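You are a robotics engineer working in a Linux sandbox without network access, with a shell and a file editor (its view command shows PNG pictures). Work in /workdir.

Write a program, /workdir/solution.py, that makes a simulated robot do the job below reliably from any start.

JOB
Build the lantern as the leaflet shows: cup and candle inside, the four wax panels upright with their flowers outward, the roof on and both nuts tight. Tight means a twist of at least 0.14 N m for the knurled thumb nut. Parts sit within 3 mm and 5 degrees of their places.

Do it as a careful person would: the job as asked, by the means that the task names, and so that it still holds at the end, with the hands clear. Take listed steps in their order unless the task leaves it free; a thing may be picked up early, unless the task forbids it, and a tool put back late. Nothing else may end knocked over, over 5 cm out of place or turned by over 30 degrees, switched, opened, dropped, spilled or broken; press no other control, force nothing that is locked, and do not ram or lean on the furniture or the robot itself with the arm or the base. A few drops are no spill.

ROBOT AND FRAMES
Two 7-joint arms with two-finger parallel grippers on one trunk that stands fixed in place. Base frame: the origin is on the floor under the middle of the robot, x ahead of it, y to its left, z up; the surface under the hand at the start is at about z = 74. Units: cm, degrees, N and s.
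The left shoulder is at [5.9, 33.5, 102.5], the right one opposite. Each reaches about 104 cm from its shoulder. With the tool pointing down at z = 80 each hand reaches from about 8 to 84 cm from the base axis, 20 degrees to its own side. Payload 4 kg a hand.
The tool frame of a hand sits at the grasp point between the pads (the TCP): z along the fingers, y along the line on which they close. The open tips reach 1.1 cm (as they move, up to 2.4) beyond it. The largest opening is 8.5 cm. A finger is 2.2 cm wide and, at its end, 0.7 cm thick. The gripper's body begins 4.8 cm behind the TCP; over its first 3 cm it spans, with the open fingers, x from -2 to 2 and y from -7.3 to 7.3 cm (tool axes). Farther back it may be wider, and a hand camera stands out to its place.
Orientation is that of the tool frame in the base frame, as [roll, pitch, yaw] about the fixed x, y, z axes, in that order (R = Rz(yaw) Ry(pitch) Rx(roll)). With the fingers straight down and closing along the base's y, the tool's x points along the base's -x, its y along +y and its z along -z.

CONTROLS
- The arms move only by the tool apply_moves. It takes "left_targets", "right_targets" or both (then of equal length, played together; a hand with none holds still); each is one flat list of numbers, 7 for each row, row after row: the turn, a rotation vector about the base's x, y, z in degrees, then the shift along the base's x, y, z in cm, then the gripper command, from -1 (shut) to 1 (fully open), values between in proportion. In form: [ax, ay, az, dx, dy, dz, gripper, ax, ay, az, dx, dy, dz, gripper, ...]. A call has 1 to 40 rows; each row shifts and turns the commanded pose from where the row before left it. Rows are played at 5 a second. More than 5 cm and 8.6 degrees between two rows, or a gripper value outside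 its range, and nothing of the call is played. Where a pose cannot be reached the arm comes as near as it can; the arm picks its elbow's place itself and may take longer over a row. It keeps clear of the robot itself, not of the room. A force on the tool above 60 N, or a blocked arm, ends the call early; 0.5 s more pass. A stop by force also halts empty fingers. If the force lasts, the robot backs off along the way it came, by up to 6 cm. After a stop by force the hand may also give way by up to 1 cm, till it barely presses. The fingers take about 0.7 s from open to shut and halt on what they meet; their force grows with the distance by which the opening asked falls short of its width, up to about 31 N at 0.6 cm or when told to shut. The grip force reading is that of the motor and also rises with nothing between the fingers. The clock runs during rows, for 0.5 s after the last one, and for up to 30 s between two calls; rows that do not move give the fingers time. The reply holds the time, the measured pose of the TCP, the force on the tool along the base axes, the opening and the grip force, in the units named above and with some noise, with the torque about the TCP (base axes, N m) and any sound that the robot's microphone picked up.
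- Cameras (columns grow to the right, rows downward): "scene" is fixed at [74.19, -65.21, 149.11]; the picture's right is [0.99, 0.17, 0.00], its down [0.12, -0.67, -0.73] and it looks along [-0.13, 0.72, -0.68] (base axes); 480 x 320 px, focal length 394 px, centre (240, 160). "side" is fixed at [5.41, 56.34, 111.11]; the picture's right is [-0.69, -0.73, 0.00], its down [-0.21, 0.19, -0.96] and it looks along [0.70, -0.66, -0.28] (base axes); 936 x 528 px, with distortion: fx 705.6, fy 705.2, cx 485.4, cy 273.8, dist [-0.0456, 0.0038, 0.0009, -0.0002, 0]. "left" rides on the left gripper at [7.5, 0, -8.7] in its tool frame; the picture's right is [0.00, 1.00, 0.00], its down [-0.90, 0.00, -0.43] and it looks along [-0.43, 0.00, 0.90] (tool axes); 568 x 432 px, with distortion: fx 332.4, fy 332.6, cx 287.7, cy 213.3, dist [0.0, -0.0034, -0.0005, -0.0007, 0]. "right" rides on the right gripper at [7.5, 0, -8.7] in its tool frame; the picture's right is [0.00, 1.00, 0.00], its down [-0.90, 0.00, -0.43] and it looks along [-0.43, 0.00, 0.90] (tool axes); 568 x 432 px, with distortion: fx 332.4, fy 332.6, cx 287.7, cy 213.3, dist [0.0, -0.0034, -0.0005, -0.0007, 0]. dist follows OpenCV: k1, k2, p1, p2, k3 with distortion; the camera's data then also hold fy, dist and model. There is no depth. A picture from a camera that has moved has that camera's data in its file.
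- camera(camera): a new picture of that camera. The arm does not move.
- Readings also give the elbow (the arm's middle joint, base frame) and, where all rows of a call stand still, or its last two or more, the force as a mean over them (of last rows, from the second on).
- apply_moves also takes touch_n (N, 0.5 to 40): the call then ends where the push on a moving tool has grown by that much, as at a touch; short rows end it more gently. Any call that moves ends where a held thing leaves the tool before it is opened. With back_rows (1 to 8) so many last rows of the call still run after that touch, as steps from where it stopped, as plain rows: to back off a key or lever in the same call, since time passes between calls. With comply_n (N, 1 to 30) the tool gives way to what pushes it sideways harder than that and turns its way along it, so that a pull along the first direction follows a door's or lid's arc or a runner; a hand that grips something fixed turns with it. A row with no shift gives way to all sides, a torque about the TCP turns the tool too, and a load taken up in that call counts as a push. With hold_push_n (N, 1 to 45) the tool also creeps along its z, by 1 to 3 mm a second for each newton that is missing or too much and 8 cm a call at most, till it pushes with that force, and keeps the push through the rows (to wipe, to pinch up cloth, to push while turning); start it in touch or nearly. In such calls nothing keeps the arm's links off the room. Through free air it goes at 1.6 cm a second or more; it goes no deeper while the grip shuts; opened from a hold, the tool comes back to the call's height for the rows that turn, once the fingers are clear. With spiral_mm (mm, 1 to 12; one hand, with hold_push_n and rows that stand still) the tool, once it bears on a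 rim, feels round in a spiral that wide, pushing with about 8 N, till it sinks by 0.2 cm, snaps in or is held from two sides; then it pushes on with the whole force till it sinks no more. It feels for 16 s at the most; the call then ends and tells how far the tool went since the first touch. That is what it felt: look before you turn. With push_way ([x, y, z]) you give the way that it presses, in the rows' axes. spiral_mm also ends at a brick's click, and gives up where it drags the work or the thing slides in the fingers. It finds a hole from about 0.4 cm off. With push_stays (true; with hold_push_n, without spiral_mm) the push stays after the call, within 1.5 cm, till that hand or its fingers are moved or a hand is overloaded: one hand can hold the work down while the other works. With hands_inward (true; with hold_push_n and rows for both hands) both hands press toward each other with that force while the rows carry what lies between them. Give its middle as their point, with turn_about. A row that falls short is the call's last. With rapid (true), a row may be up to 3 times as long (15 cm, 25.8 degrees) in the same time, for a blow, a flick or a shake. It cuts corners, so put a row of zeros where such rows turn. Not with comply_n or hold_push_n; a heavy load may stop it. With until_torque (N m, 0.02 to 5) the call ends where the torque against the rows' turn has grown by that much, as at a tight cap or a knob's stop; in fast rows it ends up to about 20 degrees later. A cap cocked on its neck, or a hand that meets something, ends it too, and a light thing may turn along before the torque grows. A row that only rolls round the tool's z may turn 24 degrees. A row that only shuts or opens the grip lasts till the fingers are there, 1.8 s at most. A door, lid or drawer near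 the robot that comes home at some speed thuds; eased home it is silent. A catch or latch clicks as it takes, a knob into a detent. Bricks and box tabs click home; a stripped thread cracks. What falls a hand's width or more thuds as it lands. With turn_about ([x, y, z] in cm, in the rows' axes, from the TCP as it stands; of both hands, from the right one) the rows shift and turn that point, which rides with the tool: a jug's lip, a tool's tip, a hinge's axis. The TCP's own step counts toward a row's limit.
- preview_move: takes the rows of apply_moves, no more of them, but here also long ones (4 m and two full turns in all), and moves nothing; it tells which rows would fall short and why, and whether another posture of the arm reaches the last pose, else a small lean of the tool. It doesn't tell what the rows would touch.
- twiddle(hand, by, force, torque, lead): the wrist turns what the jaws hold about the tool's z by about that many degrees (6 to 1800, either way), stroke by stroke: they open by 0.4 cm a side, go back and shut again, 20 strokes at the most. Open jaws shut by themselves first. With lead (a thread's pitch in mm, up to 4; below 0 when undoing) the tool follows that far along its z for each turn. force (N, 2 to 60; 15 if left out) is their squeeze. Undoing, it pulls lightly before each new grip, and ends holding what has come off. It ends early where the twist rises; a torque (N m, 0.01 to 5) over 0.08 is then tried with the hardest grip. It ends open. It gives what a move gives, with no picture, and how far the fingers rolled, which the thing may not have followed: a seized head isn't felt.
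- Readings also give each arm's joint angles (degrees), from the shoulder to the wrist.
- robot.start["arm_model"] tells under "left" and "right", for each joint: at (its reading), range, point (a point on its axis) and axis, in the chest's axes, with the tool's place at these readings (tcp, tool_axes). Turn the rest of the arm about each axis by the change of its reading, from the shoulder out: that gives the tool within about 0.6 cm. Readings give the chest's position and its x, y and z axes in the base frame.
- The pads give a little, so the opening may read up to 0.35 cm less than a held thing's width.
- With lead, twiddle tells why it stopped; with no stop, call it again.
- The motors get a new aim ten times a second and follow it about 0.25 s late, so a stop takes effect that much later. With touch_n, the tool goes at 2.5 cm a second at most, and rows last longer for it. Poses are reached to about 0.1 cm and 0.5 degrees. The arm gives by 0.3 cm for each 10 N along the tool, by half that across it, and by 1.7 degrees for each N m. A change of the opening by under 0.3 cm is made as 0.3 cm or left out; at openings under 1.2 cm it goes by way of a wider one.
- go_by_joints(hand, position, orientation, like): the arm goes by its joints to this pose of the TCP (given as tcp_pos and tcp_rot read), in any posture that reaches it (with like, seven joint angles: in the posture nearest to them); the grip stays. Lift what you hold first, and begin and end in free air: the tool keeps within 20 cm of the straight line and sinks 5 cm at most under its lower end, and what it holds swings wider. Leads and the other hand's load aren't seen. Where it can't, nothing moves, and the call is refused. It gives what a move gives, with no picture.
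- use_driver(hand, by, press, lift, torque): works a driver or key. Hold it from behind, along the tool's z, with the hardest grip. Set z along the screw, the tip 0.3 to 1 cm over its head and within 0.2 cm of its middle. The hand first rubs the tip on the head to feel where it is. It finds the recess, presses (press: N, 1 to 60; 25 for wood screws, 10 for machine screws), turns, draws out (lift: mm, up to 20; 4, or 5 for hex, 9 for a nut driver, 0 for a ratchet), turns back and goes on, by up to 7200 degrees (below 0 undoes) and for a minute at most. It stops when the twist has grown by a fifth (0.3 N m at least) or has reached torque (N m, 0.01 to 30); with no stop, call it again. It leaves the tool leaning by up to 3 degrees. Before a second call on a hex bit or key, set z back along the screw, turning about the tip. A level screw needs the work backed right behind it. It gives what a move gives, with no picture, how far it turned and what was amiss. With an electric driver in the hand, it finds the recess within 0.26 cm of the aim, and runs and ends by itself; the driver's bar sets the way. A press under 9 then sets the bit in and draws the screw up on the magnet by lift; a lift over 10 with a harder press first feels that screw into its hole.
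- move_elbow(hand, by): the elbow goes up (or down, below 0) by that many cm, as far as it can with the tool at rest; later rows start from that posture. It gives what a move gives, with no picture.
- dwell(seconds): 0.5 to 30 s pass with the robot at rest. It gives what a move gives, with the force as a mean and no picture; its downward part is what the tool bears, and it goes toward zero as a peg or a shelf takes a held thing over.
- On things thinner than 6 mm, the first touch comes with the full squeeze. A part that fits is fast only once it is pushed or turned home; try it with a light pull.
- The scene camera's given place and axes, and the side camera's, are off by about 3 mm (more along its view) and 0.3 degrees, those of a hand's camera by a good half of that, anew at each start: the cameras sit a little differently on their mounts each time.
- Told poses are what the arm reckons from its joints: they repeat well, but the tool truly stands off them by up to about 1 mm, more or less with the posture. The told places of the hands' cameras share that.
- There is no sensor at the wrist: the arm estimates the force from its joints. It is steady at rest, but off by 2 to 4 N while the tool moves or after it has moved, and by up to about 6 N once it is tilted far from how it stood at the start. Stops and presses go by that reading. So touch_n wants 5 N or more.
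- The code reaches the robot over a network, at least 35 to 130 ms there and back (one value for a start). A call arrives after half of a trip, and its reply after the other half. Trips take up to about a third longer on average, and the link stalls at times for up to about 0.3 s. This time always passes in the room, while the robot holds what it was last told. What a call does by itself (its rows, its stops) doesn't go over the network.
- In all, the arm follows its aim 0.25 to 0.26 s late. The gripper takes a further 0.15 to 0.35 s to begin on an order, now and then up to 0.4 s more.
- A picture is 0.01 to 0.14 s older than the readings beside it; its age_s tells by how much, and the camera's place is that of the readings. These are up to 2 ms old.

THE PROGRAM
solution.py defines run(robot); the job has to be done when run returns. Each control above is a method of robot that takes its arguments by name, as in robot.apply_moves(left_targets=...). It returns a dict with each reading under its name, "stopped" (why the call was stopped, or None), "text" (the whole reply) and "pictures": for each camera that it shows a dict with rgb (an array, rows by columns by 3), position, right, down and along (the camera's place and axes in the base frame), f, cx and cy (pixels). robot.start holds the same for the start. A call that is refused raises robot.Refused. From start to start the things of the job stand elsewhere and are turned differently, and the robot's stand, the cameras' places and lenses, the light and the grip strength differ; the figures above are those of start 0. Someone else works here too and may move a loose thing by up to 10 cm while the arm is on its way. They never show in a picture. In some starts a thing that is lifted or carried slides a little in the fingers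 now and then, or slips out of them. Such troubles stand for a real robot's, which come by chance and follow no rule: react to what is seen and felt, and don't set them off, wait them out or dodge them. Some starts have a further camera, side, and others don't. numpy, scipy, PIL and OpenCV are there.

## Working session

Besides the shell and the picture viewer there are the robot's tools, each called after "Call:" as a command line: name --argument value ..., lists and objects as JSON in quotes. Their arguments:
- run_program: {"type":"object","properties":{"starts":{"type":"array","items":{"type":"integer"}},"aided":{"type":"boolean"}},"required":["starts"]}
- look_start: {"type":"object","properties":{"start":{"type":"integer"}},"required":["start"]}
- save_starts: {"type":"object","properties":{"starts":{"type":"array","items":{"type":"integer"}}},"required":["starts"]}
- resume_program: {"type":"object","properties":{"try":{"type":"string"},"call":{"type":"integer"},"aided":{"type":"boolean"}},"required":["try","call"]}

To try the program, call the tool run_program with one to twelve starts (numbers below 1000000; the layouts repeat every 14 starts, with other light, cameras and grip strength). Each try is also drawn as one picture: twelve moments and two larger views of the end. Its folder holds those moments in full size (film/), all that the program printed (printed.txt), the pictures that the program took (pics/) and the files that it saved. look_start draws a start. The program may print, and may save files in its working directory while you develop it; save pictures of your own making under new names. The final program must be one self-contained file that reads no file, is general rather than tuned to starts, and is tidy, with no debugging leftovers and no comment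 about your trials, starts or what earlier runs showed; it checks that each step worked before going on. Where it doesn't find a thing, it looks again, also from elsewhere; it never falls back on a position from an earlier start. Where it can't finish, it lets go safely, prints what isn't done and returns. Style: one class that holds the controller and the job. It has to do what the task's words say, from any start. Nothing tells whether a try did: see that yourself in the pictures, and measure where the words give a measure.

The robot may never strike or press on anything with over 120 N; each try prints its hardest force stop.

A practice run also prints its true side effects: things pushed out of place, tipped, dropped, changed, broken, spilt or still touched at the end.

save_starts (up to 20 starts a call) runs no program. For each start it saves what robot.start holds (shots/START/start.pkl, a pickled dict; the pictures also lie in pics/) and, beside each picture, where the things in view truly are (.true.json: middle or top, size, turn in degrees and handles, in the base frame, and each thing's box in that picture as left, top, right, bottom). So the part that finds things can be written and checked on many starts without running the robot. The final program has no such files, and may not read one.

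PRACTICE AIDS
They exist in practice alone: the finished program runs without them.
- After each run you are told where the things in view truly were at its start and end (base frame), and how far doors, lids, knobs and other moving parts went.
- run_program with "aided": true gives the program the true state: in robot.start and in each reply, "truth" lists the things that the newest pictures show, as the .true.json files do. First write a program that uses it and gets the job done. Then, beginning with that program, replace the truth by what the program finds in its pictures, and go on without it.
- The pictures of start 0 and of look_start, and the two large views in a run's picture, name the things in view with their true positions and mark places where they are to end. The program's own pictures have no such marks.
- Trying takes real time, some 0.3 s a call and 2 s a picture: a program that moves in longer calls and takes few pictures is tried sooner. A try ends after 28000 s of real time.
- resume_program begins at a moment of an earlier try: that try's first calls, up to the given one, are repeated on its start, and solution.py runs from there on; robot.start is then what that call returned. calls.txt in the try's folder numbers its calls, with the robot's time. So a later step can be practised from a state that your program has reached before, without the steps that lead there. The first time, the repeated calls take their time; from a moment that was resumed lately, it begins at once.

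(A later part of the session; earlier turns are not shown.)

```bash
cd /workdir; cat src/b_job.py | sed -n 420,810p
```

```text
            starts = [raised(T, -drop) for drop in (0, 0.6, 1.2)]
            slide = T[2, 3] - best_fit([view], shape, starts, (0, 0.1, 0.5, 0, 0, turn), around, pads).T[2, 3]
        match = fit([view], shape, raised(T, -slide if abs(slide) > 0.2 else 0), slack, around, pads)
        if match.support < 0.4:
            raise Trouble(f'the {name} does not sit right in the fingers')
        self.record(name, match.T, hand)

    def inspect(self, hand, name, seat):
        """Checks from two places that a part which was just let go sits in its seat."""
        tool, middle = self.tool(hand), self.where('frame')[:3, 3]
        side = np.sign(tool[:3, 1] @ (middle + toward(self.azimuth(hand, tool) + 180) - tool[:3, 3]))
        views = [self.look(hand)]
        self.travel(hand, raised(tool @ pose((0, 8 * side, 0)), max(self.free_level(hand) - tool[2, 3], 0)))
        views.append(self.look(hand))
        self.sight_carrier(views, 'frame')
        if not self.sight(views, name, 0.35):
            raise Trouble(f'the {name} does not show in its seat')
        if kind_of(name) == 'panel':
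            self.face_panel(views, name)
        error = inv(seat) @ self.things[name].local
        centre = KINDS[kind_of(name)].height / 2 * UP
        if norm(put(error, centre) - centre) > PARTS[kind_of(name)].leeway or norm(turn_of(error)) > 5:
            raise Trouble(f'the {name} does not sit as it should')

    def sight_carrier(self, views, name):
        """Refines the pose of the block or the frame, which goes by its roof once that is on."""
        marker = 'roof' if name == 'frame' and 'roof' in self.done else name
        before = self.where(marker)
        match = fit(views, KINDS[marker].shape, before, STRAYS[None].slack, self.shapes(marker))
        if match.support < 0.4:
            raise Trouble(f'the {name} is no longer where it was')
        self.record(name, match.T @ inv(before) @ self.where(name))

    def sight_stud(self, view, seat):
        """Corrects the frame's place by the stud of one seat."""
        stud = self.where('frame') @ pose((*seat[:2, 3], 0))
        match = fit([view], STUD, stud, (0.15, 0.15, 0, 0, 0, 0), self.shapes('frame'), reaches=(5, 3, 2))
        if match.support > 0.5:
            self.record('frame', match.T @ inv(stud) @ self.where('frame'))

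    def find_holes(self, hand):
        """Finds which corners of the held roof have the holes."""
        self.move(hand, self.within_reach(hand, raised(self.tool(hand), 3.0)), 1.0)
        view = self.look(hand)
        self.check_load(view, hand)
        roof = self.where('roof')
        contrast = spot_contrast(view, put(roof, at_height(POST * CORNERS, ROOF_PLATE / 2)), 0.12, 0.7)
        if contrast[1::2].max() > contrast[::2].max():
            self.record('roof', roof @ pose(turn=90 * UP), hand)

    # ------------------------------------------------------------ planning

    def grips(self, name, leans):
        """The poses in which the tool can hold a part."""
        part, T = PARTS[kind_of(name)], self.where(name)
        for lean, hold, heading in product(leans, part.holds, part.headings):
            sine = np.sin(np.radians(lean))
            tips = np.r_[hold, part.tips + 0.7 * sine] + 0.55 * (part.top - part.tips) * sine * toward(heading)
            yield T @ drawn_back(downward(tips, heading, lean), tip_reach(part.width))

    def hover_over(self, name, grip, gap=3.0):
        """The pose behind a grip in which the finger tips stand clear of the part by a gap."""
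        return drawn_back(grip, KINDS[kind_of(name)].height - PARTS[kind_of(name)].tips + gap)

    def strain(self, hand, T):
        """A cost that grows toward the arm's limits. A hand that leans forward needs more of its last joint."""
        wrist, spin = self.to_wrist(hand, T), self.spin(hand, T) * (1 + 1.5 * max(T[2, 0], 0))
        return (spin / 110) ** 4 + (max(norm(wrist) - 64, 32 - wrist[0], 0) / 5) ** 2

    def good_grips(self, name, leans=(0,)):
        """(cost, hand, grip) for each grip that a hand reaches without touching other things."""
        obstacles = joined(*self.shapes(name))
        opening = PARTS[kind_of(name)].width + 2 * FINGER_PLAY
        for grip in self.grips(name, leans):
            hover = self.hover_over(name, grip)
            hands = [hand for hand in HANDS if self.reaches(hand, grip, hover)]
            room = min(self.clearance(T, opening, obstacles) for T in (grip, hover)) if hands else 0
            cost = 3 * max(2.0 - room, 0) ** 2 + (180 - tilt_of(grip)) / 5
            yield from ((cost + self.strain(hand, grip), hand, grip) for hand in hands if room > 0.2)

    def free_seats(self, name, turns=None):
        """The poses in the frame that a part may take: at the seat that it is in, or else at the empty ones."""
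        part = PARTS[kind_of(name)]
        users = [[other for other in self.carried_by('frame') if kind_of(other) == kind_of(name)
                  and norm(self.things[other].local[:2, 3] - seat[:2, 3]) < 2] for seat in part.seats]
        wanted = [name] if [name] in users else []
        return [seat @ pose(turn=turn * UP) for seat, user in zip(part.seats, users) if user == wanted
                for turn in turns or part.turns]

    def ways_to_fit(self, name):
        """(cost, name, hand, grip, seat) for each way to take a part and seat it with one hand."""
        kind, frame = kind_of(name), self.where('frame')
        for (cost, hand, grip), seat in product(self.good_grips(name), self.free_seats(name)):
            hold = inv(self.where(name)) @ grip
            heading = bearing(hold[:3, 0])
            end = frame @ seat @ pose(turn=-heading * (kind != 'panel') * UP) @ hold
            if (hand in self.calibrated and self.reaches(hand, end, raised(end, rise_over(kind, seat)))
                    and (kind != 'roof' or abs(wrap(4 * heading)) < 1)):
                yield cost + self.strain(hand, end), name, hand, grip, seat

    def gaps(self, name, points):
        """The distances, seen from above, between points and a thing on the table."""
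        x, y, _ = np.moveaxis(put(inv(self.where(name)), points), -1, 0)
        half = {'frame': (5.7, 5.7), 'roof': (5.8, 5.8), 'block': (4.8, 9.2), 'leaflet': (21, 10)}.get(name)
        if half is None:
            return np.hypot(x, y) - KINDS[kind_of(name)].radius
        y = y - 10 * (name == 'leaflet')
        return np.hypot(np.maximum(abs(x) - half[0], 0), np.maximum(abs(y) - half[1], 0))

    def free_places(self, name):
        """Poses on the table, clear of the other things, where a thing can be set down; with their gaps."""
        kind = KINDS[kind_of(name)]
        grid = floor_grid((66, 0), 40, 1.0)[..., :2].reshape(-1, 2)
        grid = grid[np.max(grid @ self.table[:, :2].T + self.table[:, 2], 1) < -max(kind.radius, 6.0)]
        if 'leaflet' in self.things:
            grid = grid[put(inv(self.where('leaflet')), at_height(grid, TABLE_Z))[:, 1] < 0]
        others = [other for other in self.carried_by(None) if other != name]
        turns = range(0, 360, 45) if kind_of(name) in LYING else (0, -14, 14, -28, 28, 45) if kind.period else [0]
        for turn in turns:
            turned = pose(turn=(bearing(self.where(name)[:3, 0]) + turn) * UP)
            points = at_height(grid, TABLE_Z)[:, None] + put(turned, footprint(kind_of(name)))
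            gaps = np.min([self.gaps(other, points) for other in others], (0, 2))
            yield from ((pose((*place, TABLE_Z)) @ turned, gap) for place, gap in zip(grid, gaps) if gap > 1.5)

    def lift_needed(self, name, goal):
        """How high a thing has to be lifted to pass straight to a goal; a hand that swings far passes over all."""
        start = self.where(name)
        ends = [put(T, footprint(kind_of(name))) for T in (start, goal)]
        path = np.linspace(*ends, 2 + int(norm(goal[:3, 3] - start[:3, 3]) / 1.5))[1:]
        swings = norm(turn_of(goal @ inv(start))) > 50
        met = [other for other in self.carried_by(None)
               if other != name and (self.gaps(other, path).min() < 0.8 or (swings and other != 'leaflet'))]
        tops = [self.top_of(each) for other in met for each in (other, *self.carried_by(other))]
        return 1.5 + max(tops, default=TABLE_Z) - TABLE_Z

    def ways_to_move(self, name, worth, leans=LEANS, tipped=pose()):
        """(hand, grip, goal, lift) for moves of a thing to free places on the table, the best first.

        worth(pose) is the cost of a place, or None to rule it out; tipped is the pose on the thing that rests there.
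        """
        def fits(hand, grip, end, lift):
            up, over = raised(grip, lift), raised(end, lift)
            return (tilt_of(end) > 120 and abs(end[2, 1]) < 0.05 and self.reaches(hand, end, over)
                    and self.strain(hand, end) < 3 and self.clearance(end, opening, obstacles) > 1
                    and all(self.clearance(T, opening, obstacles) > 0.2
                            for T in straight(up, over, 4.0, self.swing(hand, up, over))))

        start, obstacles = self.where(name), joined(*self.shapes(name))
        opening = PARTS[kind_of(name)].width + 2 * FINGER_PLAY
        grips = [(hand, grip) for _, hand, grip in sorted(self.good_grips(name, leans), key=itemgetter(0))
                 if self.strain(hand, grip) < 3][:12]
        places = [(cost + 3 * max(3.5 - gap, 0) ** 2 + norm(T[:3, 3] - start[:3, 3])
                   + 0.05 * norm(turn_of(T @ inv(start))), T @ inv(tipped))
                  for T, gap in self.free_places(name) if grips and (cost := worth(T)) is not None]
        places = [(cost, T, self.lift_needed(name, T)) for cost, T in sorted(places, key=itemgetter(0))[:1500]]
        for _, goal, lift in sorted(places, key=lambda place: place[0] + 2 * place[2]):
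            yield from islice(((hand, grip, goal, lift) for hand, grip in grips
                               if fits(hand, grip, goal @ inv(start) @ grip, lift)), 1)

    def leading_on(self, name, moves, next_ways):
        """Those of some moves of a thing after which next_ways() has something to offer."""
        known = self.things[name]
        for move in islice(moves, 100):
            self.record(name, move[2])
            leads_on = any(next_ways())
            self.things[name] = known
            if leads_on:
                yield move

    def way_in(self, hand, carrier, seat):
        """The poses of the load on its carrier on the way into a seat: the start, then stages of (way, force).

        A panel is a close fit between two posts, so it goes into the frame with one corner first.
        """
        name = self.load(hand)
        entry = BLOCK_TOP if carrier == 'block' else PARTS[kind_of(name)].entry
        depth = entry - seat[2, 3]
        home = [(raised(seat, min(depth, 0.3)), 0.4), (raised(seat, -0.45), 0.12)]
        if (kind_of(name), carrier) != ('panel', 'frame'):
            return raised(seat, depth + 0.3), [([(raised(seat, max(depth - 0.5, 0.3)), 0.15), *home], TOUCH)]
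        side = np.sign((self.where('frame') @ seat)[:3, 0] @ (self.shoulder[hand] - self.where('frame')[:3, 3]))

        def tipped(outward, down, angle):
            crossing = pose((side * (PANEL_HALF + outward), 0, depth), (0, side * angle, 0))
            return seat @ crossing @ pose((-side * PANEL_HALF, 0, -down))

        return tipped(-0.17, -0.3, 8), [([(tipped(-0.17, 0.36, 8), 0.15)], TOUCH),
                                        ([(tipped(0.12, 0.36, 8), 0.1), (tipped(0.14, 0.95, 5), 0.15),
                                          (tipped(0, 1.4, 0), 0.15)], TOUCH + 2), (home, TOUCH + 3)]

    # ------------------------------------------------------------ handling

    def pick(self, hand, name, grip):
        """Looks at a part from close by, takes it and checks that it is between the pads."""
        part = PARTS[kind_of(name)]
        hold = inv(self.where(name)) @ grip
        self.park(other_hand(hand))
        self.travel(hand, self.hover_over(name, grip))
        self.set_fingers(hand, part.width + 2 * FINGER_PLAY)
        for doubt in (0.0, 0.3, 0.3):
            before = grip
            if not self.sight([self.look(hand)], name):
                raise Trouble(f'the {name} is no longer where it was')
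            grip = self.where(name) @ hold
            if norm(grip[:3, 3] - before[:3, 3]) < doubt:
                break
            self.move(hand, self.hover_over(name, grip, 1.5), 1.0)
        arrived = self.approach(hand, grip)
        if arrived:
            self.set_fingers(hand, 0)
        if not arrived or abs(self.opening(hand) - part.width + 0.05) > 0.25:
            self.let_go(hand, name)
            raise Trouble(f'the fingers missed the {name}')
        if self.things[name].carrier != 'frame':
            self.origin[kind_of(name)] = self.things[name]
        error = inv(self.tool(hand)) @ grip
        centred = pose(error[:3, 3] * [1, 0, 1], turn_of(error) * [0, 1, 0])
        self.record(name, self.tool(hand) @ centred @ inv(hold), hand)

    def let_go(self, hand, name):
        """Opens the fingers and draws them clear of a part."""
        self.set_fingers(hand, PARTS[kind_of(name)].width + 2 * FINGER_PLAY)
        clear = self.within_reach(hand, self.hover_over(name, self.tool(hand)))
        self.play(hand, self.rows(hand, straight(self.tool(hand), clear, 1.0)) + self.still(hand))

    def set_down(self, hand, goal, lift):
        """Carries the load at a height to a pose on the table and leaves it there."""
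        name = self.load(hand)
        end = goal @ inv(self.things[name].local)
        self.travel(hand, raised(end, lift), end[2, 3] + lift)
        self.feel(hand, [(raised(end, 0.6), 0.5), (raised(end, -0.3), 0.15)], 2 * TOUCH)
        if self.tool(hand)[2, 3] - end[2, 3] > 1.2:
            raise Trouble(f'something is in the way of the {name}')
        self.record(name, goal)
        self.let_go(hand, name)

    def shift(self, name, moves):
        """Makes the first of some moves of a thing on the table."""
        for hand, grip, goal, lift in moves:
            self.pick(hand, name, grip)
            self.set_down(hand, goal, lift)
            return
        raise Trouble(f'there is no way to put the {name} where it is needed')

    def seat(self, hand, carrier, seat):
        """Carries the load to a seat in the frame or the block and lowers it in, taking aim anew if it sticks."""
        name = self.load(hand)
        kind = kind_of(name)
        rise = rise_over(kind, seat)
        aside = pose((-3.5 if kind == 'roof' else 0, 0, 0))
        for nudge in NUDGES:
            self.travel(hand, raised(self.where(carrier) @ seat @ inv(self.things[name].local), rise) @ aside)
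            view = self.look(hand)
            self.check_load(view, hand)
            self.sight_carrier([view], carrier)
            if kind == 'nut':
                self.sight_stud(view, seat)
            hold = self.things[name].local
            aim = pose(self.tool(hand)[:3, :2] @ nudge) @ self.where(carrier)
            start, stages = self.way_in(hand, carrier, seat)
            self.move(hand, raised(aim @ seat @ inv(hold), rise - 0.3))
            if self.approach(hand, aim @ start @ inv(hold), hold[:3, 3]):
                for way, force in stages:
                    if self.feel(hand, [(aim @ T @ inv(hold), pace) for T, pace in way], force):
                        break
            if self.where(name)[2, 3] - (aim @ seat)[2, 3] < PARTS[kind].short:
                return
            self.move(hand, raised(self.tool(hand), (aim @ start)[2, 3] - self.where(name)[2, 3]), 0.5)
        raise Trouble(f'the {name} does not go into its seat')

    def put_back(self, hand):
        """Returns the load to where it was taken from."""
        name = self.load(hand)
        origin = self.origin[kind_of(name)]
        if origin.carrier is None:
            self.set_down(hand, origin.local, self.free_level(hand) - self.tool(hand)[2, 3]
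                          + self.where(name)[2, 3] - TABLE_Z)
        else:
            self.seat(hand, origin.carrier, origin.local)
            self.things[name] = origin
            self.let_go(hand, name)

    def tighten(self, hand):
        """Runs a nut down its stud and tells whether it came to rest with the twist that the job asks for."""
        def resists(angle, torque):
            stopped = self.order('twiddle', hand=hand, by=angle, force=20.0, torque=torque, lead=NUT_PITCH)
            self.finger_order[hand] = 2 * self.opening(hand) / FULL_OPENING - 1
            return 'torque' in (stopped or '')

        part = PARTS['nut']
        slide = self.tool(hand)[2, 3] - (TABLE_Z + part.seats[0][2, 3] + part.tips + tip_reach(part.width))
        if slide > 0.25:
            self.set_fingers(hand, part.width + FINGER_PLAY)
            self.move(hand, raised(self.tool(hand), -slide), 0.2)
        return any(resists(1800.0, SNUG) and (resists(120.0, TIGHT) or resists(60.0, SNUG)) for _ in range(6))

    # ------------------------------------------------------------ the job

    def ready_frame(self):
        """Moves the frame if a hand that takes panels does not reach all round it, and calibrates the hands."""
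        def worth(T):
            crew, helpers = self.crew(T, 6.5), self.crew(T, 0.8)
            return 4 * (2 - len(crew)) + 8 * (2 - len(helpers)) if all(crew & hands for hands in takers) else None

        takers = [{hand for _, hand, _ in self.good_grips(name)} for name in PANELS if name in self.things]
        if not self.done and worth(self.where('frame')) is None:
            self.shift('frame', self.ways_to_move('frame', worth))
        for hand in sorted(self.crew(self.where('frame')) - self.calibrated):
            self.calibrate(hand)

    def fetch(self, name):
        """Sets a part down where a hand that reaches its seat can take it."""
        def worth(T):
            return 0 if hands & self.crew(T, 2.5) else 6 if hands & self.crew(T) else None

        hands = self.calibrated & set().union(*[self.crew(self.where('frame') @ seat) for seat in self.free_seats(name)])
        moves = self.ways_to_move(name, worth) if name not in PANELS else ()
        self.shift(name, self.leading_on(name, moves, lambda: self.ways_to_fit(name)))

    def tip(self, name):
        """Tips a fallen part by a quarter turn toward standing, or else lays it where there is room for that."""
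        def tippings():
            return self.ways_to_move(name, lambda T: 0, [TIPPING_LEAN], KINDS[kind_of(name)].tipped)

        def worth(T):
            grip = T @ hold
            handy = any(self.reaches(hand, grip) and self.strain(hand, grip) < 1 for hand in HANDS)
            return 0 if handy and self.clearance(drawn_back(grip, 3), 5.5, obstacles) > 1.5 else None

        obstacles = joined(*self.shapes(name))
        hold = inv(self.where(name)) @ next(self.grips(name, [TIPPING_LEAN]))
        self.shift(name, chain(tippings(), self.leading_on(name, self.ways_to_move(name, worth), tippings)))

    def install(self, names):
        """Takes the handiest of some like parts to its place in the frame, or else fetches one nearer."""
        ways = [way for name in names if name in self.things for way in self.ways_to_fit(name)]
        if not ways:
            self.fetch(names[0])
            return
        _, name, hand, grip, seat = cheapest(ways)
        kind, threaded = kind_of(name), self.on_stud(name)
        self.pick(hand, name, grip)
        if not KINDS[kind].period:
            self.record(name, pose(self.where(name)[:3, 3], bearing(grip[:3, 0]) * UP), hand)
        if kind == 'roof':
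            self.find_holes(hand)
            _, seat = cheapest((self.strain(hand, self.where('frame') @ each @ inv(self.things[name].local)), each)
                               for each in self.free_seats(name))
        if not threaded:
            self.seat(hand, 'frame', seat)
        if kind == 'nut':
            seat = pose((*seat[:2, 3], POST_TOP + ROOF_PLATE))
        self.record(name, self.where('frame') @ seat, 'frame')
        tight = kind != 'nut' or self.tighten(hand)
        self.let_go(hand, name)
        if not tight:
            raise Trouble(f'the {name} does not get tight')
        self.inspect(hand, name, seat)
        self.record(name, self.where('frame') @ seat, 'frame')
        self.done.append(name)

    def empty_hands(self):
        for hand in HANDS:
            if self.load(hand):
                self.put_back(hand)

    def build(self):
        for _ in range(SETBACKS):
            try:
                self.empty_hands()
                self.survey()
                self.ready_frame()
                if lying := [name for name in self.things if kind_of(name) in LYING]:
                    self.tip(lying[0])
                    continue
                while self.next_parts():
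                    self.install(self.next_parts())
                break
            except (Trouble, self.robot.Refused) as trouble:
                print(f'Setback: {trouble}.')
        try:
            self.empty_hands()
            self.park_both()
        except (Trouble, self.robot.Refused) as trouble:
            print(f'The hands could not be put away: {trouble}.')
        undone = [name for step in STEPS for name in step if name not in self.done]
        print('Not done: ' + ', '.join(undone) + '.' if undone else 'The lantern is built.')


def run(robot):
    LanternBuilder(robot).build()
```

```bash
cd /workdir; cat src/a_vision.py | sed -n 1,330p
```

```text
"""Builds the wax panel lantern: cup, candle, four panels, roof and two thumb nuts.

Things are found by matching simple solid models to the pictures of the hand cameras.
Lengths are in cm, angles in degrees and forces in N; a pose is a 4 x 4 matrix.
"""
from itertools import chain, islice, product
from operator import attrgetter, itemgetter
from types import SimpleNamespace as Record

import cv2
import numpy as np
from numpy.linalg import inv, norm
from scipy.ndimage import binary_opening, gaussian_filter1d, label
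from scipy.spatial import ConvexHull
from scipy.spatial.transform import Rotation

# ---------------------------------------------------------------- poses

UP = np.array([0.0, 0.0, 1.0])


def pose(place=(0, 0, 0), turn=(0, 0, 0)):
    """The pose with this origin and this rotation vector."""
    T = np.eye(4)
    T[:3, :3] = Rotation.from_rotvec(turn, degrees=True).as_matrix()
    T[:3, 3] = place
    return T


def put(T, points):
    return np.asarray(points, float) @ T[:3, :3].T + T[:3, 3]


def turn_of(T):
    return Rotation.from_matrix(T[:3, :3]).as_rotvec(degrees=True)


def bearing(vector):
    return np.degrees(np.arctan2(vector[1], vector[0]))


def toward(angle):
    return np.array([np.cos(np.radians(angle)), np.sin(np.radians(angle)), 0.0])


def wrap(angle):
    return (angle + 180) % 360 - 180


def tilt_of(T):
    """The angle between a pose's z axis and the vertical."""
    return np.degrees(np.arccos(np.clip(T[2, 2], -1, 1)))


def downward(place, heading, lean=0.0):
    """A tool pose with the fingers down, the camera toward heading and the tips leaning that way."""
    return pose(place, heading * UP) @ pose(turn=(180, 0, 0)) @ pose(turn=(0, lean, 0))


# ---------------------------------------------------------------- solid models

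TABLE, DARK, BRASS, RED, WAX, WOOD, UNKNOWN = range(7)
COLOURS = np.array([[115, 145, 168], [48, 49, 51], [150, 120, 35], [185, 55, 80],
                    [190, 185, 165], [130, 98, 62], [0, 0, 0]], np.float32)


def circle(radius, x=0.0, y=0.0, count=32):
    angles = np.arange(count) * 2 * np.pi / count
    return np.c_[x + radius * np.cos(angles), y + radius * np.sin(angles)]


def box(x0, x1, y0, y1):
    return np.array([[x0, y0], [x1, y0], [x1, y1], [x0, y1]], float)


def rounded(half_x, half_y, radius):
    angles = np.radians(np.add.outer([0, 90, 180, 270], [0, 22.5, 45, 67.5, 90])).ravel()
    centres = np.repeat([[1, 1], [-1, 1], [-1, -1], [1, -1]], 5, 0) * [half_x - radius, half_y - radius]
    return centres + radius * np.c_[np.cos(angles), np.sin(angles)]


def at_height(points, z):
    return np.c_[points, np.full(len(points), z)]


def solid(foot, z0, z1, stuff, top=None):
    """A convex prism or frustum, as its face planes and its edges (two ends, two face normals)."""
    low, high = at_height(foot, z0), at_height(foot if top is None else top, z1)
    next_low, next_high = np.roll(low, -1, 0), np.roll(high, -1, 0)
    side = np.cross(next_low - low, high - low)
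    side /= norm(side, axis=1)[:, None]
    side *= np.sign(np.sum(side * (low + high - (low + high).mean(0)), 1))[:, None]
    up = np.tile(UP, (len(low), 1))
    planes = np.r_[np.c_[side, np.sum(side * low, 1)], [[0, 0, -1, -z0], [0, 0, 1, z1]]]
    edges = np.concatenate([np.stack([low, next_low, side, -up], 1), np.stack([high, next_high, side, up], 1),
                            np.stack([low, high, side, np.roll(side, 1, 0)], 1)])
    return Record(planes=planes, edges=edges, first=np.array([0]), stuff=np.array([stuff]))


def joined(*shapes):
    starts = np.cumsum([0] + [len(shape.planes) for shape in shapes])
    return Record(planes=np.concatenate([shape.planes for shape in shapes]),
                  edges=np.concatenate([shape.edges for shape in shapes]),
                  first=np.concatenate([shape.first + start for shape, start in zip(shapes, starts)]),
                  stuff=np.concatenate([shape.stuff for shape in shapes]))


def moved(shape, T):
    normals = shape.planes[:, :3] @ T[:3, :3].T
    edges = shape.edges @ T[:3, :3].T
    edges[:, :2] += T[:3, 3]
    return Record(planes=np.c_[normals, shape.planes[:, 3] + normals @ T[:3, 3]], edges=edges,
                  first=shape.first, stuff=shape.stuff)


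def distance(shape, points):
    """A lower bound of each point's distance from the shape."""
    beyond = points @ shape.planes[:, :3].T - shape.planes[:, 3]
    return np.maximum.reduceat(beyond, shape.first, axis=-1).min(-1)


def cast(shape, eye, points):
    """Where the rays from the eye first meet the shape (1 is at the points), and what stuff they meet."""
    slope = (points - eye) @ shape.planes[:, :3].T
    slope[np.abs(slope) < 1e-9] = 1e-9
    way = (shape.planes[:, 3] - shape.planes[:, :3] @ eye) / slope
    enter = np.maximum.reduceat(np.where(slope < 0, way, -np.inf), shape.first, 1)
    leave = np.minimum.reduceat(np.where(slope > 0, way, np.inf), shape.first, 1)
    enter[(enter > leave) | (enter < 0)] = np.inf
    first = enter.min(1)
    return first, np.where(np.isinf(first), TABLE, shape.stuff[enter.argmin(1)])


# ---------------------------------------------------------------- the kit

TABLE_Z = 74.0
BASE_TOP, POST_TOP, STUD_TOP = 1.4, 8.7, 10.0
RECESS_FLOOR, CUP_FLOOR, ROOF_PLATE = 0.9, 0.2, 0.3
GROOVE, POST = 4.4, 4.6      # from the frame's middle to a groove, and to the middle of a post
PANEL_HALF, PANEL_HEIGHT = 3.95, 7.2
SLOT_FLOOR, BLOCK_TOP = 0.6, 2.0
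NUT_LEAD_IN = 0.4            # how far a nut sinks over its stud before the thread begins
SLOTS = (-7.2, -2.4, 2.4, 7.2)
CORNERS = np.array([[1, 1], [-1, 1], [-1, -1], [1, -1]])
STUDS = POST * CORNERS[::2]
STUD = joined(solid(circle(0.3, count=16), POST_TOP, STUD_TOP - 0.18, BRASS),
              solid(circle(0.3, count=16), STUD_TOP - 0.18, STUD_TOP, BRASS, circle(0.18, count=16)))
WALL = solid(box(-150, 150, 21, 100), 0, 150, UNKNOWN)      # behind the leaflet


def frame_shape():
    sections = (box(4.0, 5.2, 4.0, 5.2), box(3.6, 4.01, 4.85, 5.2), box(4.85, 5.2, 3.6, 4.01), box(3.6, 4.1, 3.6, 4.1))
    return joined(solid(rounded(5.7, 5.7, 0.4), 0.12, BASE_TOP, DARK),
                  *[solid(section * corner, BASE_TOP, POST_TOP, DARK) for corner in CORNERS for section in sections],
                  *[moved(STUD, pose((x, y, 0))) for x, y in STUDS])


def square_ring(half_x, half_y, count=4):
    corners = CORNERS * [half_x, half_y]
    return np.concatenate([a + (b - a) * k / count for a, b in zip(corners, np.roll(corners, 1, 0))
                           for k in range(count)]).reshape(-1, 2)


def lined_up(x0, x1, y, count):
    return np.c_[np.linspace(x0, x1, count), np.full(count, y)]


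# Each kind has a shape, its height, the turn after which it looks the same (0 if round), its radius on the
# table, and probes: points at one height that show a certain colour from every side.
KINDS = {
    'leaflet': Record(
        shape=joined(solid(box(-21, 21, 0, 19.5), 0, 26.5, UNKNOWN, box(-21, 21, 18.5, 19.5)), WALL),
        height=26.5, period=360, radius=21.0,
        probes=[('pale', 0.6, lined_up(-20, 20, 0.7, 15)), ('solid', 6.0, lined_up(-20, 20, 5.5, 9)),
                ('solid', 0.0, lined_up(-19, 19, 9.0, 9)), ('free', 0.0, lined_up(-20, 20, -1.2, 15)),
                ('free', 0.0, np.array([[-22.5, 1.0], [22.5, 1.0], [-22.5, 4.0], [22.5, 4.0]]))]),
    'frame': Record(
        shape=frame_shape(), height=STUD_TOP, period=180, radius=8.0,
        probes=[('dark', 0.8, np.r_[square_ring(5.0, 5.0), circle(2.0, count=4)]),
                ('dark', 5.0, POST * CORNERS), ('dark', 7.8, POST * CORNERS), ('warm', 9.3, STUDS),
                ('free', 0.0, square_ring(7.0, 7.0))]),
    'block': Record(
        shape=joined(*[solid(box(-4.8, 4.8, y0, y1), 0, BLOCK_TOP, WOOD) for y0, y1 in
                       ((-9.2, -7.5), (-6.9, -2.7), (-2.1, 2.1), (2.7, 6.9), (7.5, 9.2))],
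                     solid(box(-4.7, 4.7, -9.0, 9.0), 0, BLOCK_TOP - 0.02, DARK)),
        height=BLOCK_TOP, period=180, radius=10.4,
        probes=[('timber', 1.8, square_ring(4.3, 8.7, 6)),
                ('warm', 1.8, np.concatenate([lined_up(-3, 3, y, 3) for y in (-8.5, -4.8, 0, 4.8, 8.5)])),
                ('free', 0.0, square_ring(5.9, 10.3, 6))]),
    'roof': Record(
        shape=joined(solid(rounded(5.8, 5.8, 0.5), 0, ROOF_PLATE, DARK),
                     solid(circle(3.6), ROOF_PLATE, 1.8, DARK, circle(1.69)), solid(circle(1.69), 1.8, 4.3, DARK),
                     solid(circle(1.75), 4.3, 4.6, BRASS), solid(circle(1.45), 4.3, 4.601, DARK)),
        height=4.6, period=90, radius=8.0,
        probes=[('dark', 0.2, square_ring(5.1, 5.1)), ('warm', 4.5, circle(1.6, count=12)),
                ('dark', 4.5, circle(0.5, count=4)), ('free', 0.0, square_ring(6.8, 6.8))]),
    'cup': Record(
        shape=solid(circle(2.2), 0, 2.2, BRASS), height=2.2, period=0, radius=2.2,
        probes=[('gold', 1.0, circle(0.9, count=6)), ('warm', 1.8, circle(1.8, count=10)),
                ('free', 0.0, circle(3.4, count=12))]),
    'candle': Record(
        shape=solid(circle(1.8), 0, 4.2, RED), height=5.4, period=0, radius=1.8,
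        probes=[('red', 1.0, circle(1.2, count=8)), ('red', 4.0, circle(1.3, count=8)),
                ('free', 0.0, circle(3.2, count=12))]),
    'nut': Record(
        shape=joined(solid(circle(0.62), 0, 0.55, BRASS), solid(circle(1.03), 0.55, 1.55, BRASS),
                     solid(circle(1.03), 1.55, 1.7, BRASS, circle(0.9))),
        height=1.7, period=0, radius=1.05,
        probes=[('gold', 1.2, circle(0.3, count=3)), ('warm', 1.2, circle(0.7, count=6)),
                ('free', 0.0, circle(2.0, count=10)), ('free', 1.2, circle(1.7, count=10))]),
    'panel': Record(
        shape=moved(solid(rounded(PANEL_HALF, 3.6, 0.08), -0.25, 0.25, WAX), pose((0, 0, 3.6), (90, 0, 0))),
        height=PANEL_HEIGHT, period=180, radius=4.0,
        probes=[('pale', 7.0, lined_up(-3.5, 3.5, 0, 8))]),
}


def fallen(kind, length, height, radius, probes=()):
    """A kind that lies a quarter turn back; tipping it toward its x brings the pose `tipped` upright."""
    tipped = pose((length / 2, 0, height / 2), (0, -90, 0))
    return Record(shape=moved(KINDS[kind].shape, tipped), height=height, period=360, radius=radius, probes=probes,
                  tipped=tipped)


# A part that has fallen over counts as a kind of its own. The wick tells which way a candle lies.
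# An upturned nut shows its bore, and its side mirrors the table.
KINDS['toppled candle'] = fallen('candle', 4.2, 3.6, 3.0, [('timber', 1.8, lined_up(-3.1, -2.5, 0, 4))])
KINDS['toppled nut'] = fallen('nut', 1.7, 2.06, 1.3)
KINDS['upturned nut'] = Record(
    shape=joined(solid(circle(1.03), 0, 1.0, TABLE), solid(circle(1.04), 1.0, 1.05, BRASS),
                 solid(circle(0.62), 1.0, 1.7, BRASS), solid(circle(0.32), 1.0, 1.701, DARK)),
    height=1.7, period=0, radius=1.05, probes=(), tipped=pose((1.03, 0, 0.85), (0, -90, 0)))
FALLEN = {'candle': ('toppled candle',), 'nut': ('toppled nut', 'upturned nut')}
LYING = tuple(chain(*FALLEN.values()))


def seats(place, quarters):
    return [pose(turn=90 * quarter * UP) @ pose(place) for quarter in quarters]


# How each part is held: its width between the pads, the heights of the finger tips and of the top of the hold
# above its foot, and where. How it is fitted: its seats in the frame, the turns about the vertical that a seat
# allows, the level in the frame at which it first meets its guide, how far short of its seat it may be let go,
# and how far off its seat it may then seem. A panel's flowers face its -y.
PARTS = {
    'frame': Record(width=1.6, tips=5.7, top=POST_TOP, holds=4.4 * CORNERS, headings=range(0, 360, 90)),
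    'cup': Record(width=4.4, tips=0.8, top=2.2, holds=[(0, 0)], headings=range(0, 360, 15),
                  seats=seats((0, 0, RECESS_FLOOR), [0]), turns=(0, 90, 180, 270),
                  entry=BASE_TOP, short=0.28, leeway=0.45),
    'candle': Record(width=3.6, tips=2.4, top=4.2, holds=[(0, 0)], headings=range(0, 360, 15),
                     seats=seats((0, 0, RECESS_FLOOR + CUP_FLOOR), [0]), turns=(0, 90, 180, 270),
                     entry=RECESS_FLOOR + 2.2, short=0.9, leeway=0.55),
    'panel': Record(width=0.5, tips=4.6, top=PANEL_HEIGHT, holds=[(0, 0)], headings=(0, 180),
                    seats=seats((0, -GROOVE, BASE_TOP), range(4)), turns=(0,),
                    entry=POST_TOP, short=1.0, leeway=0.3),
    'roof': Record(width=3.4, tips=2.3, top=4.6, holds=[(0, 0)], headings=range(0, 360, 15),
                   seats=seats((0, 0, POST_TOP), [0]), turns=(0, 180),
                   entry=STUD_TOP, short=0.3, leeway=0.35),
    'nut': Record(width=2.08, tips=0.5, top=1.6, holds=[(0, 0)], headings=range(0, 360, 15),
                  seats=seats((POST, POST, STUD_TOP - NUT_LEAD_IN), [0, 2]), turns=(0, 90, 180, 270),
                  entry=STUD_TOP, short=0.2, leeway=0.35),
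    'toppled candle': Record(width=3.6, tips=0.8, top=3.6, holds=[(-0.2, 0)], headings=(0, 180)),
    'toppled nut': Record(width=1.9, tips=0.35, top=2.0, holds=[(-0.4, 0)], headings=range(0, 360, 90)),
    'upturned nut': Record(width=2.08, tips=0.33, top=1.2, holds=[(0, 0)], headings=range(0, 360, 30)),
}

# ---------------------------------------------------------------- the hand

CAMERA = pose((7.5, 0, -8.7)) @ pose(turn=(0, -25.48, 0)) @ pose(turn=(0, 0, 90))
FULL_OPENING = 8.5
PAD_LENGTH, PAD_HALF_WIDTH, PAD_THICKNESS = 3.75, 1.1, 0.7


def tip_reach(opening):
    """How far the finger tips reach beyond the TCP; they advance as the linkage shuts."""
    return np.sqrt(32.66 - (opening / 2 - 0.5) ** 2) - 3.3


def pads_shape(opening):
    face = rounded(PAD_HALF_WIDTH, PAD_LENGTH / 2, 0.35)
    pad = solid(face, -PAD_THICKNESS / 2, PAD_THICKNESS / 2, DARK)
    y, z = (opening + PAD_THICKNESS) / 2, tip_reach(opening) - PAD_LENGTH / 2
    return joined(*[moved(pad, pose((0, side * y, z), (90, 0, 0))) for side in (-1, 1)])


def links_shape(opening):
    """A generous cover of the finger links behind the pads."""
    y, tip = opening / 2, tip_reach(opening)
    solids = []
    for side in ([1, -1], [1, 1]):
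        solids += [solid(box(-0.9, 0.9, y + 0.6, y + 2.2) * side, tip - 3.5, tip - 0.1, UNKNOWN,
                         box(-0.9, 0.9, y + 0.6, y + 1.5) * side),
                   solid(box(-1.5, 1.5, y - 0.05, y + 2.4) * side, tip - 6.5, tip - 3.4, UNKNOWN),
                   solid(box(-2.0, 2.0, min(y + 0.3, 1.0), 7.5) * side, -8.0, tip - 4.4, UNKNOWN,
                         box(-2.0, 2.0, y + 0.3, y + 3.4) * side)]
    return joined(*solids)


def hand_balls(opening):
    """Balls (x, y, z, radius in the tool frame) that cover the gripper, its camera and the wrist."""
    y, tip = opening / 2, tip_reach(opening)
    balls = [(x, y + 0.4, tip - back, 0.5) for x in (-0.65, 0.65) for back in (0.5, 1.5, 2.5, 3.5)]
    balls += [(0, y + 0.8, tip - back, 0.8) for back in (1.5, 2.8)]
    balls += [(0, y + 1.3, tip - 4.7, 1.5), (0, min(y + 2.4, 5.6), tip - 6.3, 2.0), (0, 2.2, -6.6, 2.1),
              (0, 4.9, -8.3, 2.0), (5.5, 2.5, -17.5, 2.6)]
    balls += [(x, -y, z, radius) for x, y, z, radius in balls]
    balls += [(0, 0, -z, 4.6) for z in (11, 14.5, 18, 22, 26, 30)] + [(7.9, 0, -9.8, 2.2), (5, 0, -11.5, 1.8)]
    return np.array(balls)


# ---------------------------------------------------------------- pictures

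def ramp(value, low, high):
    return np.clip((value - low) / (high - low), 0, 1)


def tones(rgb):
    """Lightness, yellowness and redness, in which the stuffs differ whatever the shade."""
    log = np.log(np.maximum(rgb, 0) + 12)
    red, green, blue = np.moveaxis(log, -1, 0)
    return np.stack([log.mean(-1), np.minimum(red + green - 2 * blue, 1.0), np.minimum(2 * (red - green), 1.0)], -1)


TONES = tones(COLOURS)


def balanced(rgb):
    """The picture scaled so that the table, its bluest wide area, has the usual colour."""
    rgb = rgb.astype(np.float32)
    pixels = cv2.blur(rgb, (5, 5))[::4, ::4].reshape(-1, 3)
```

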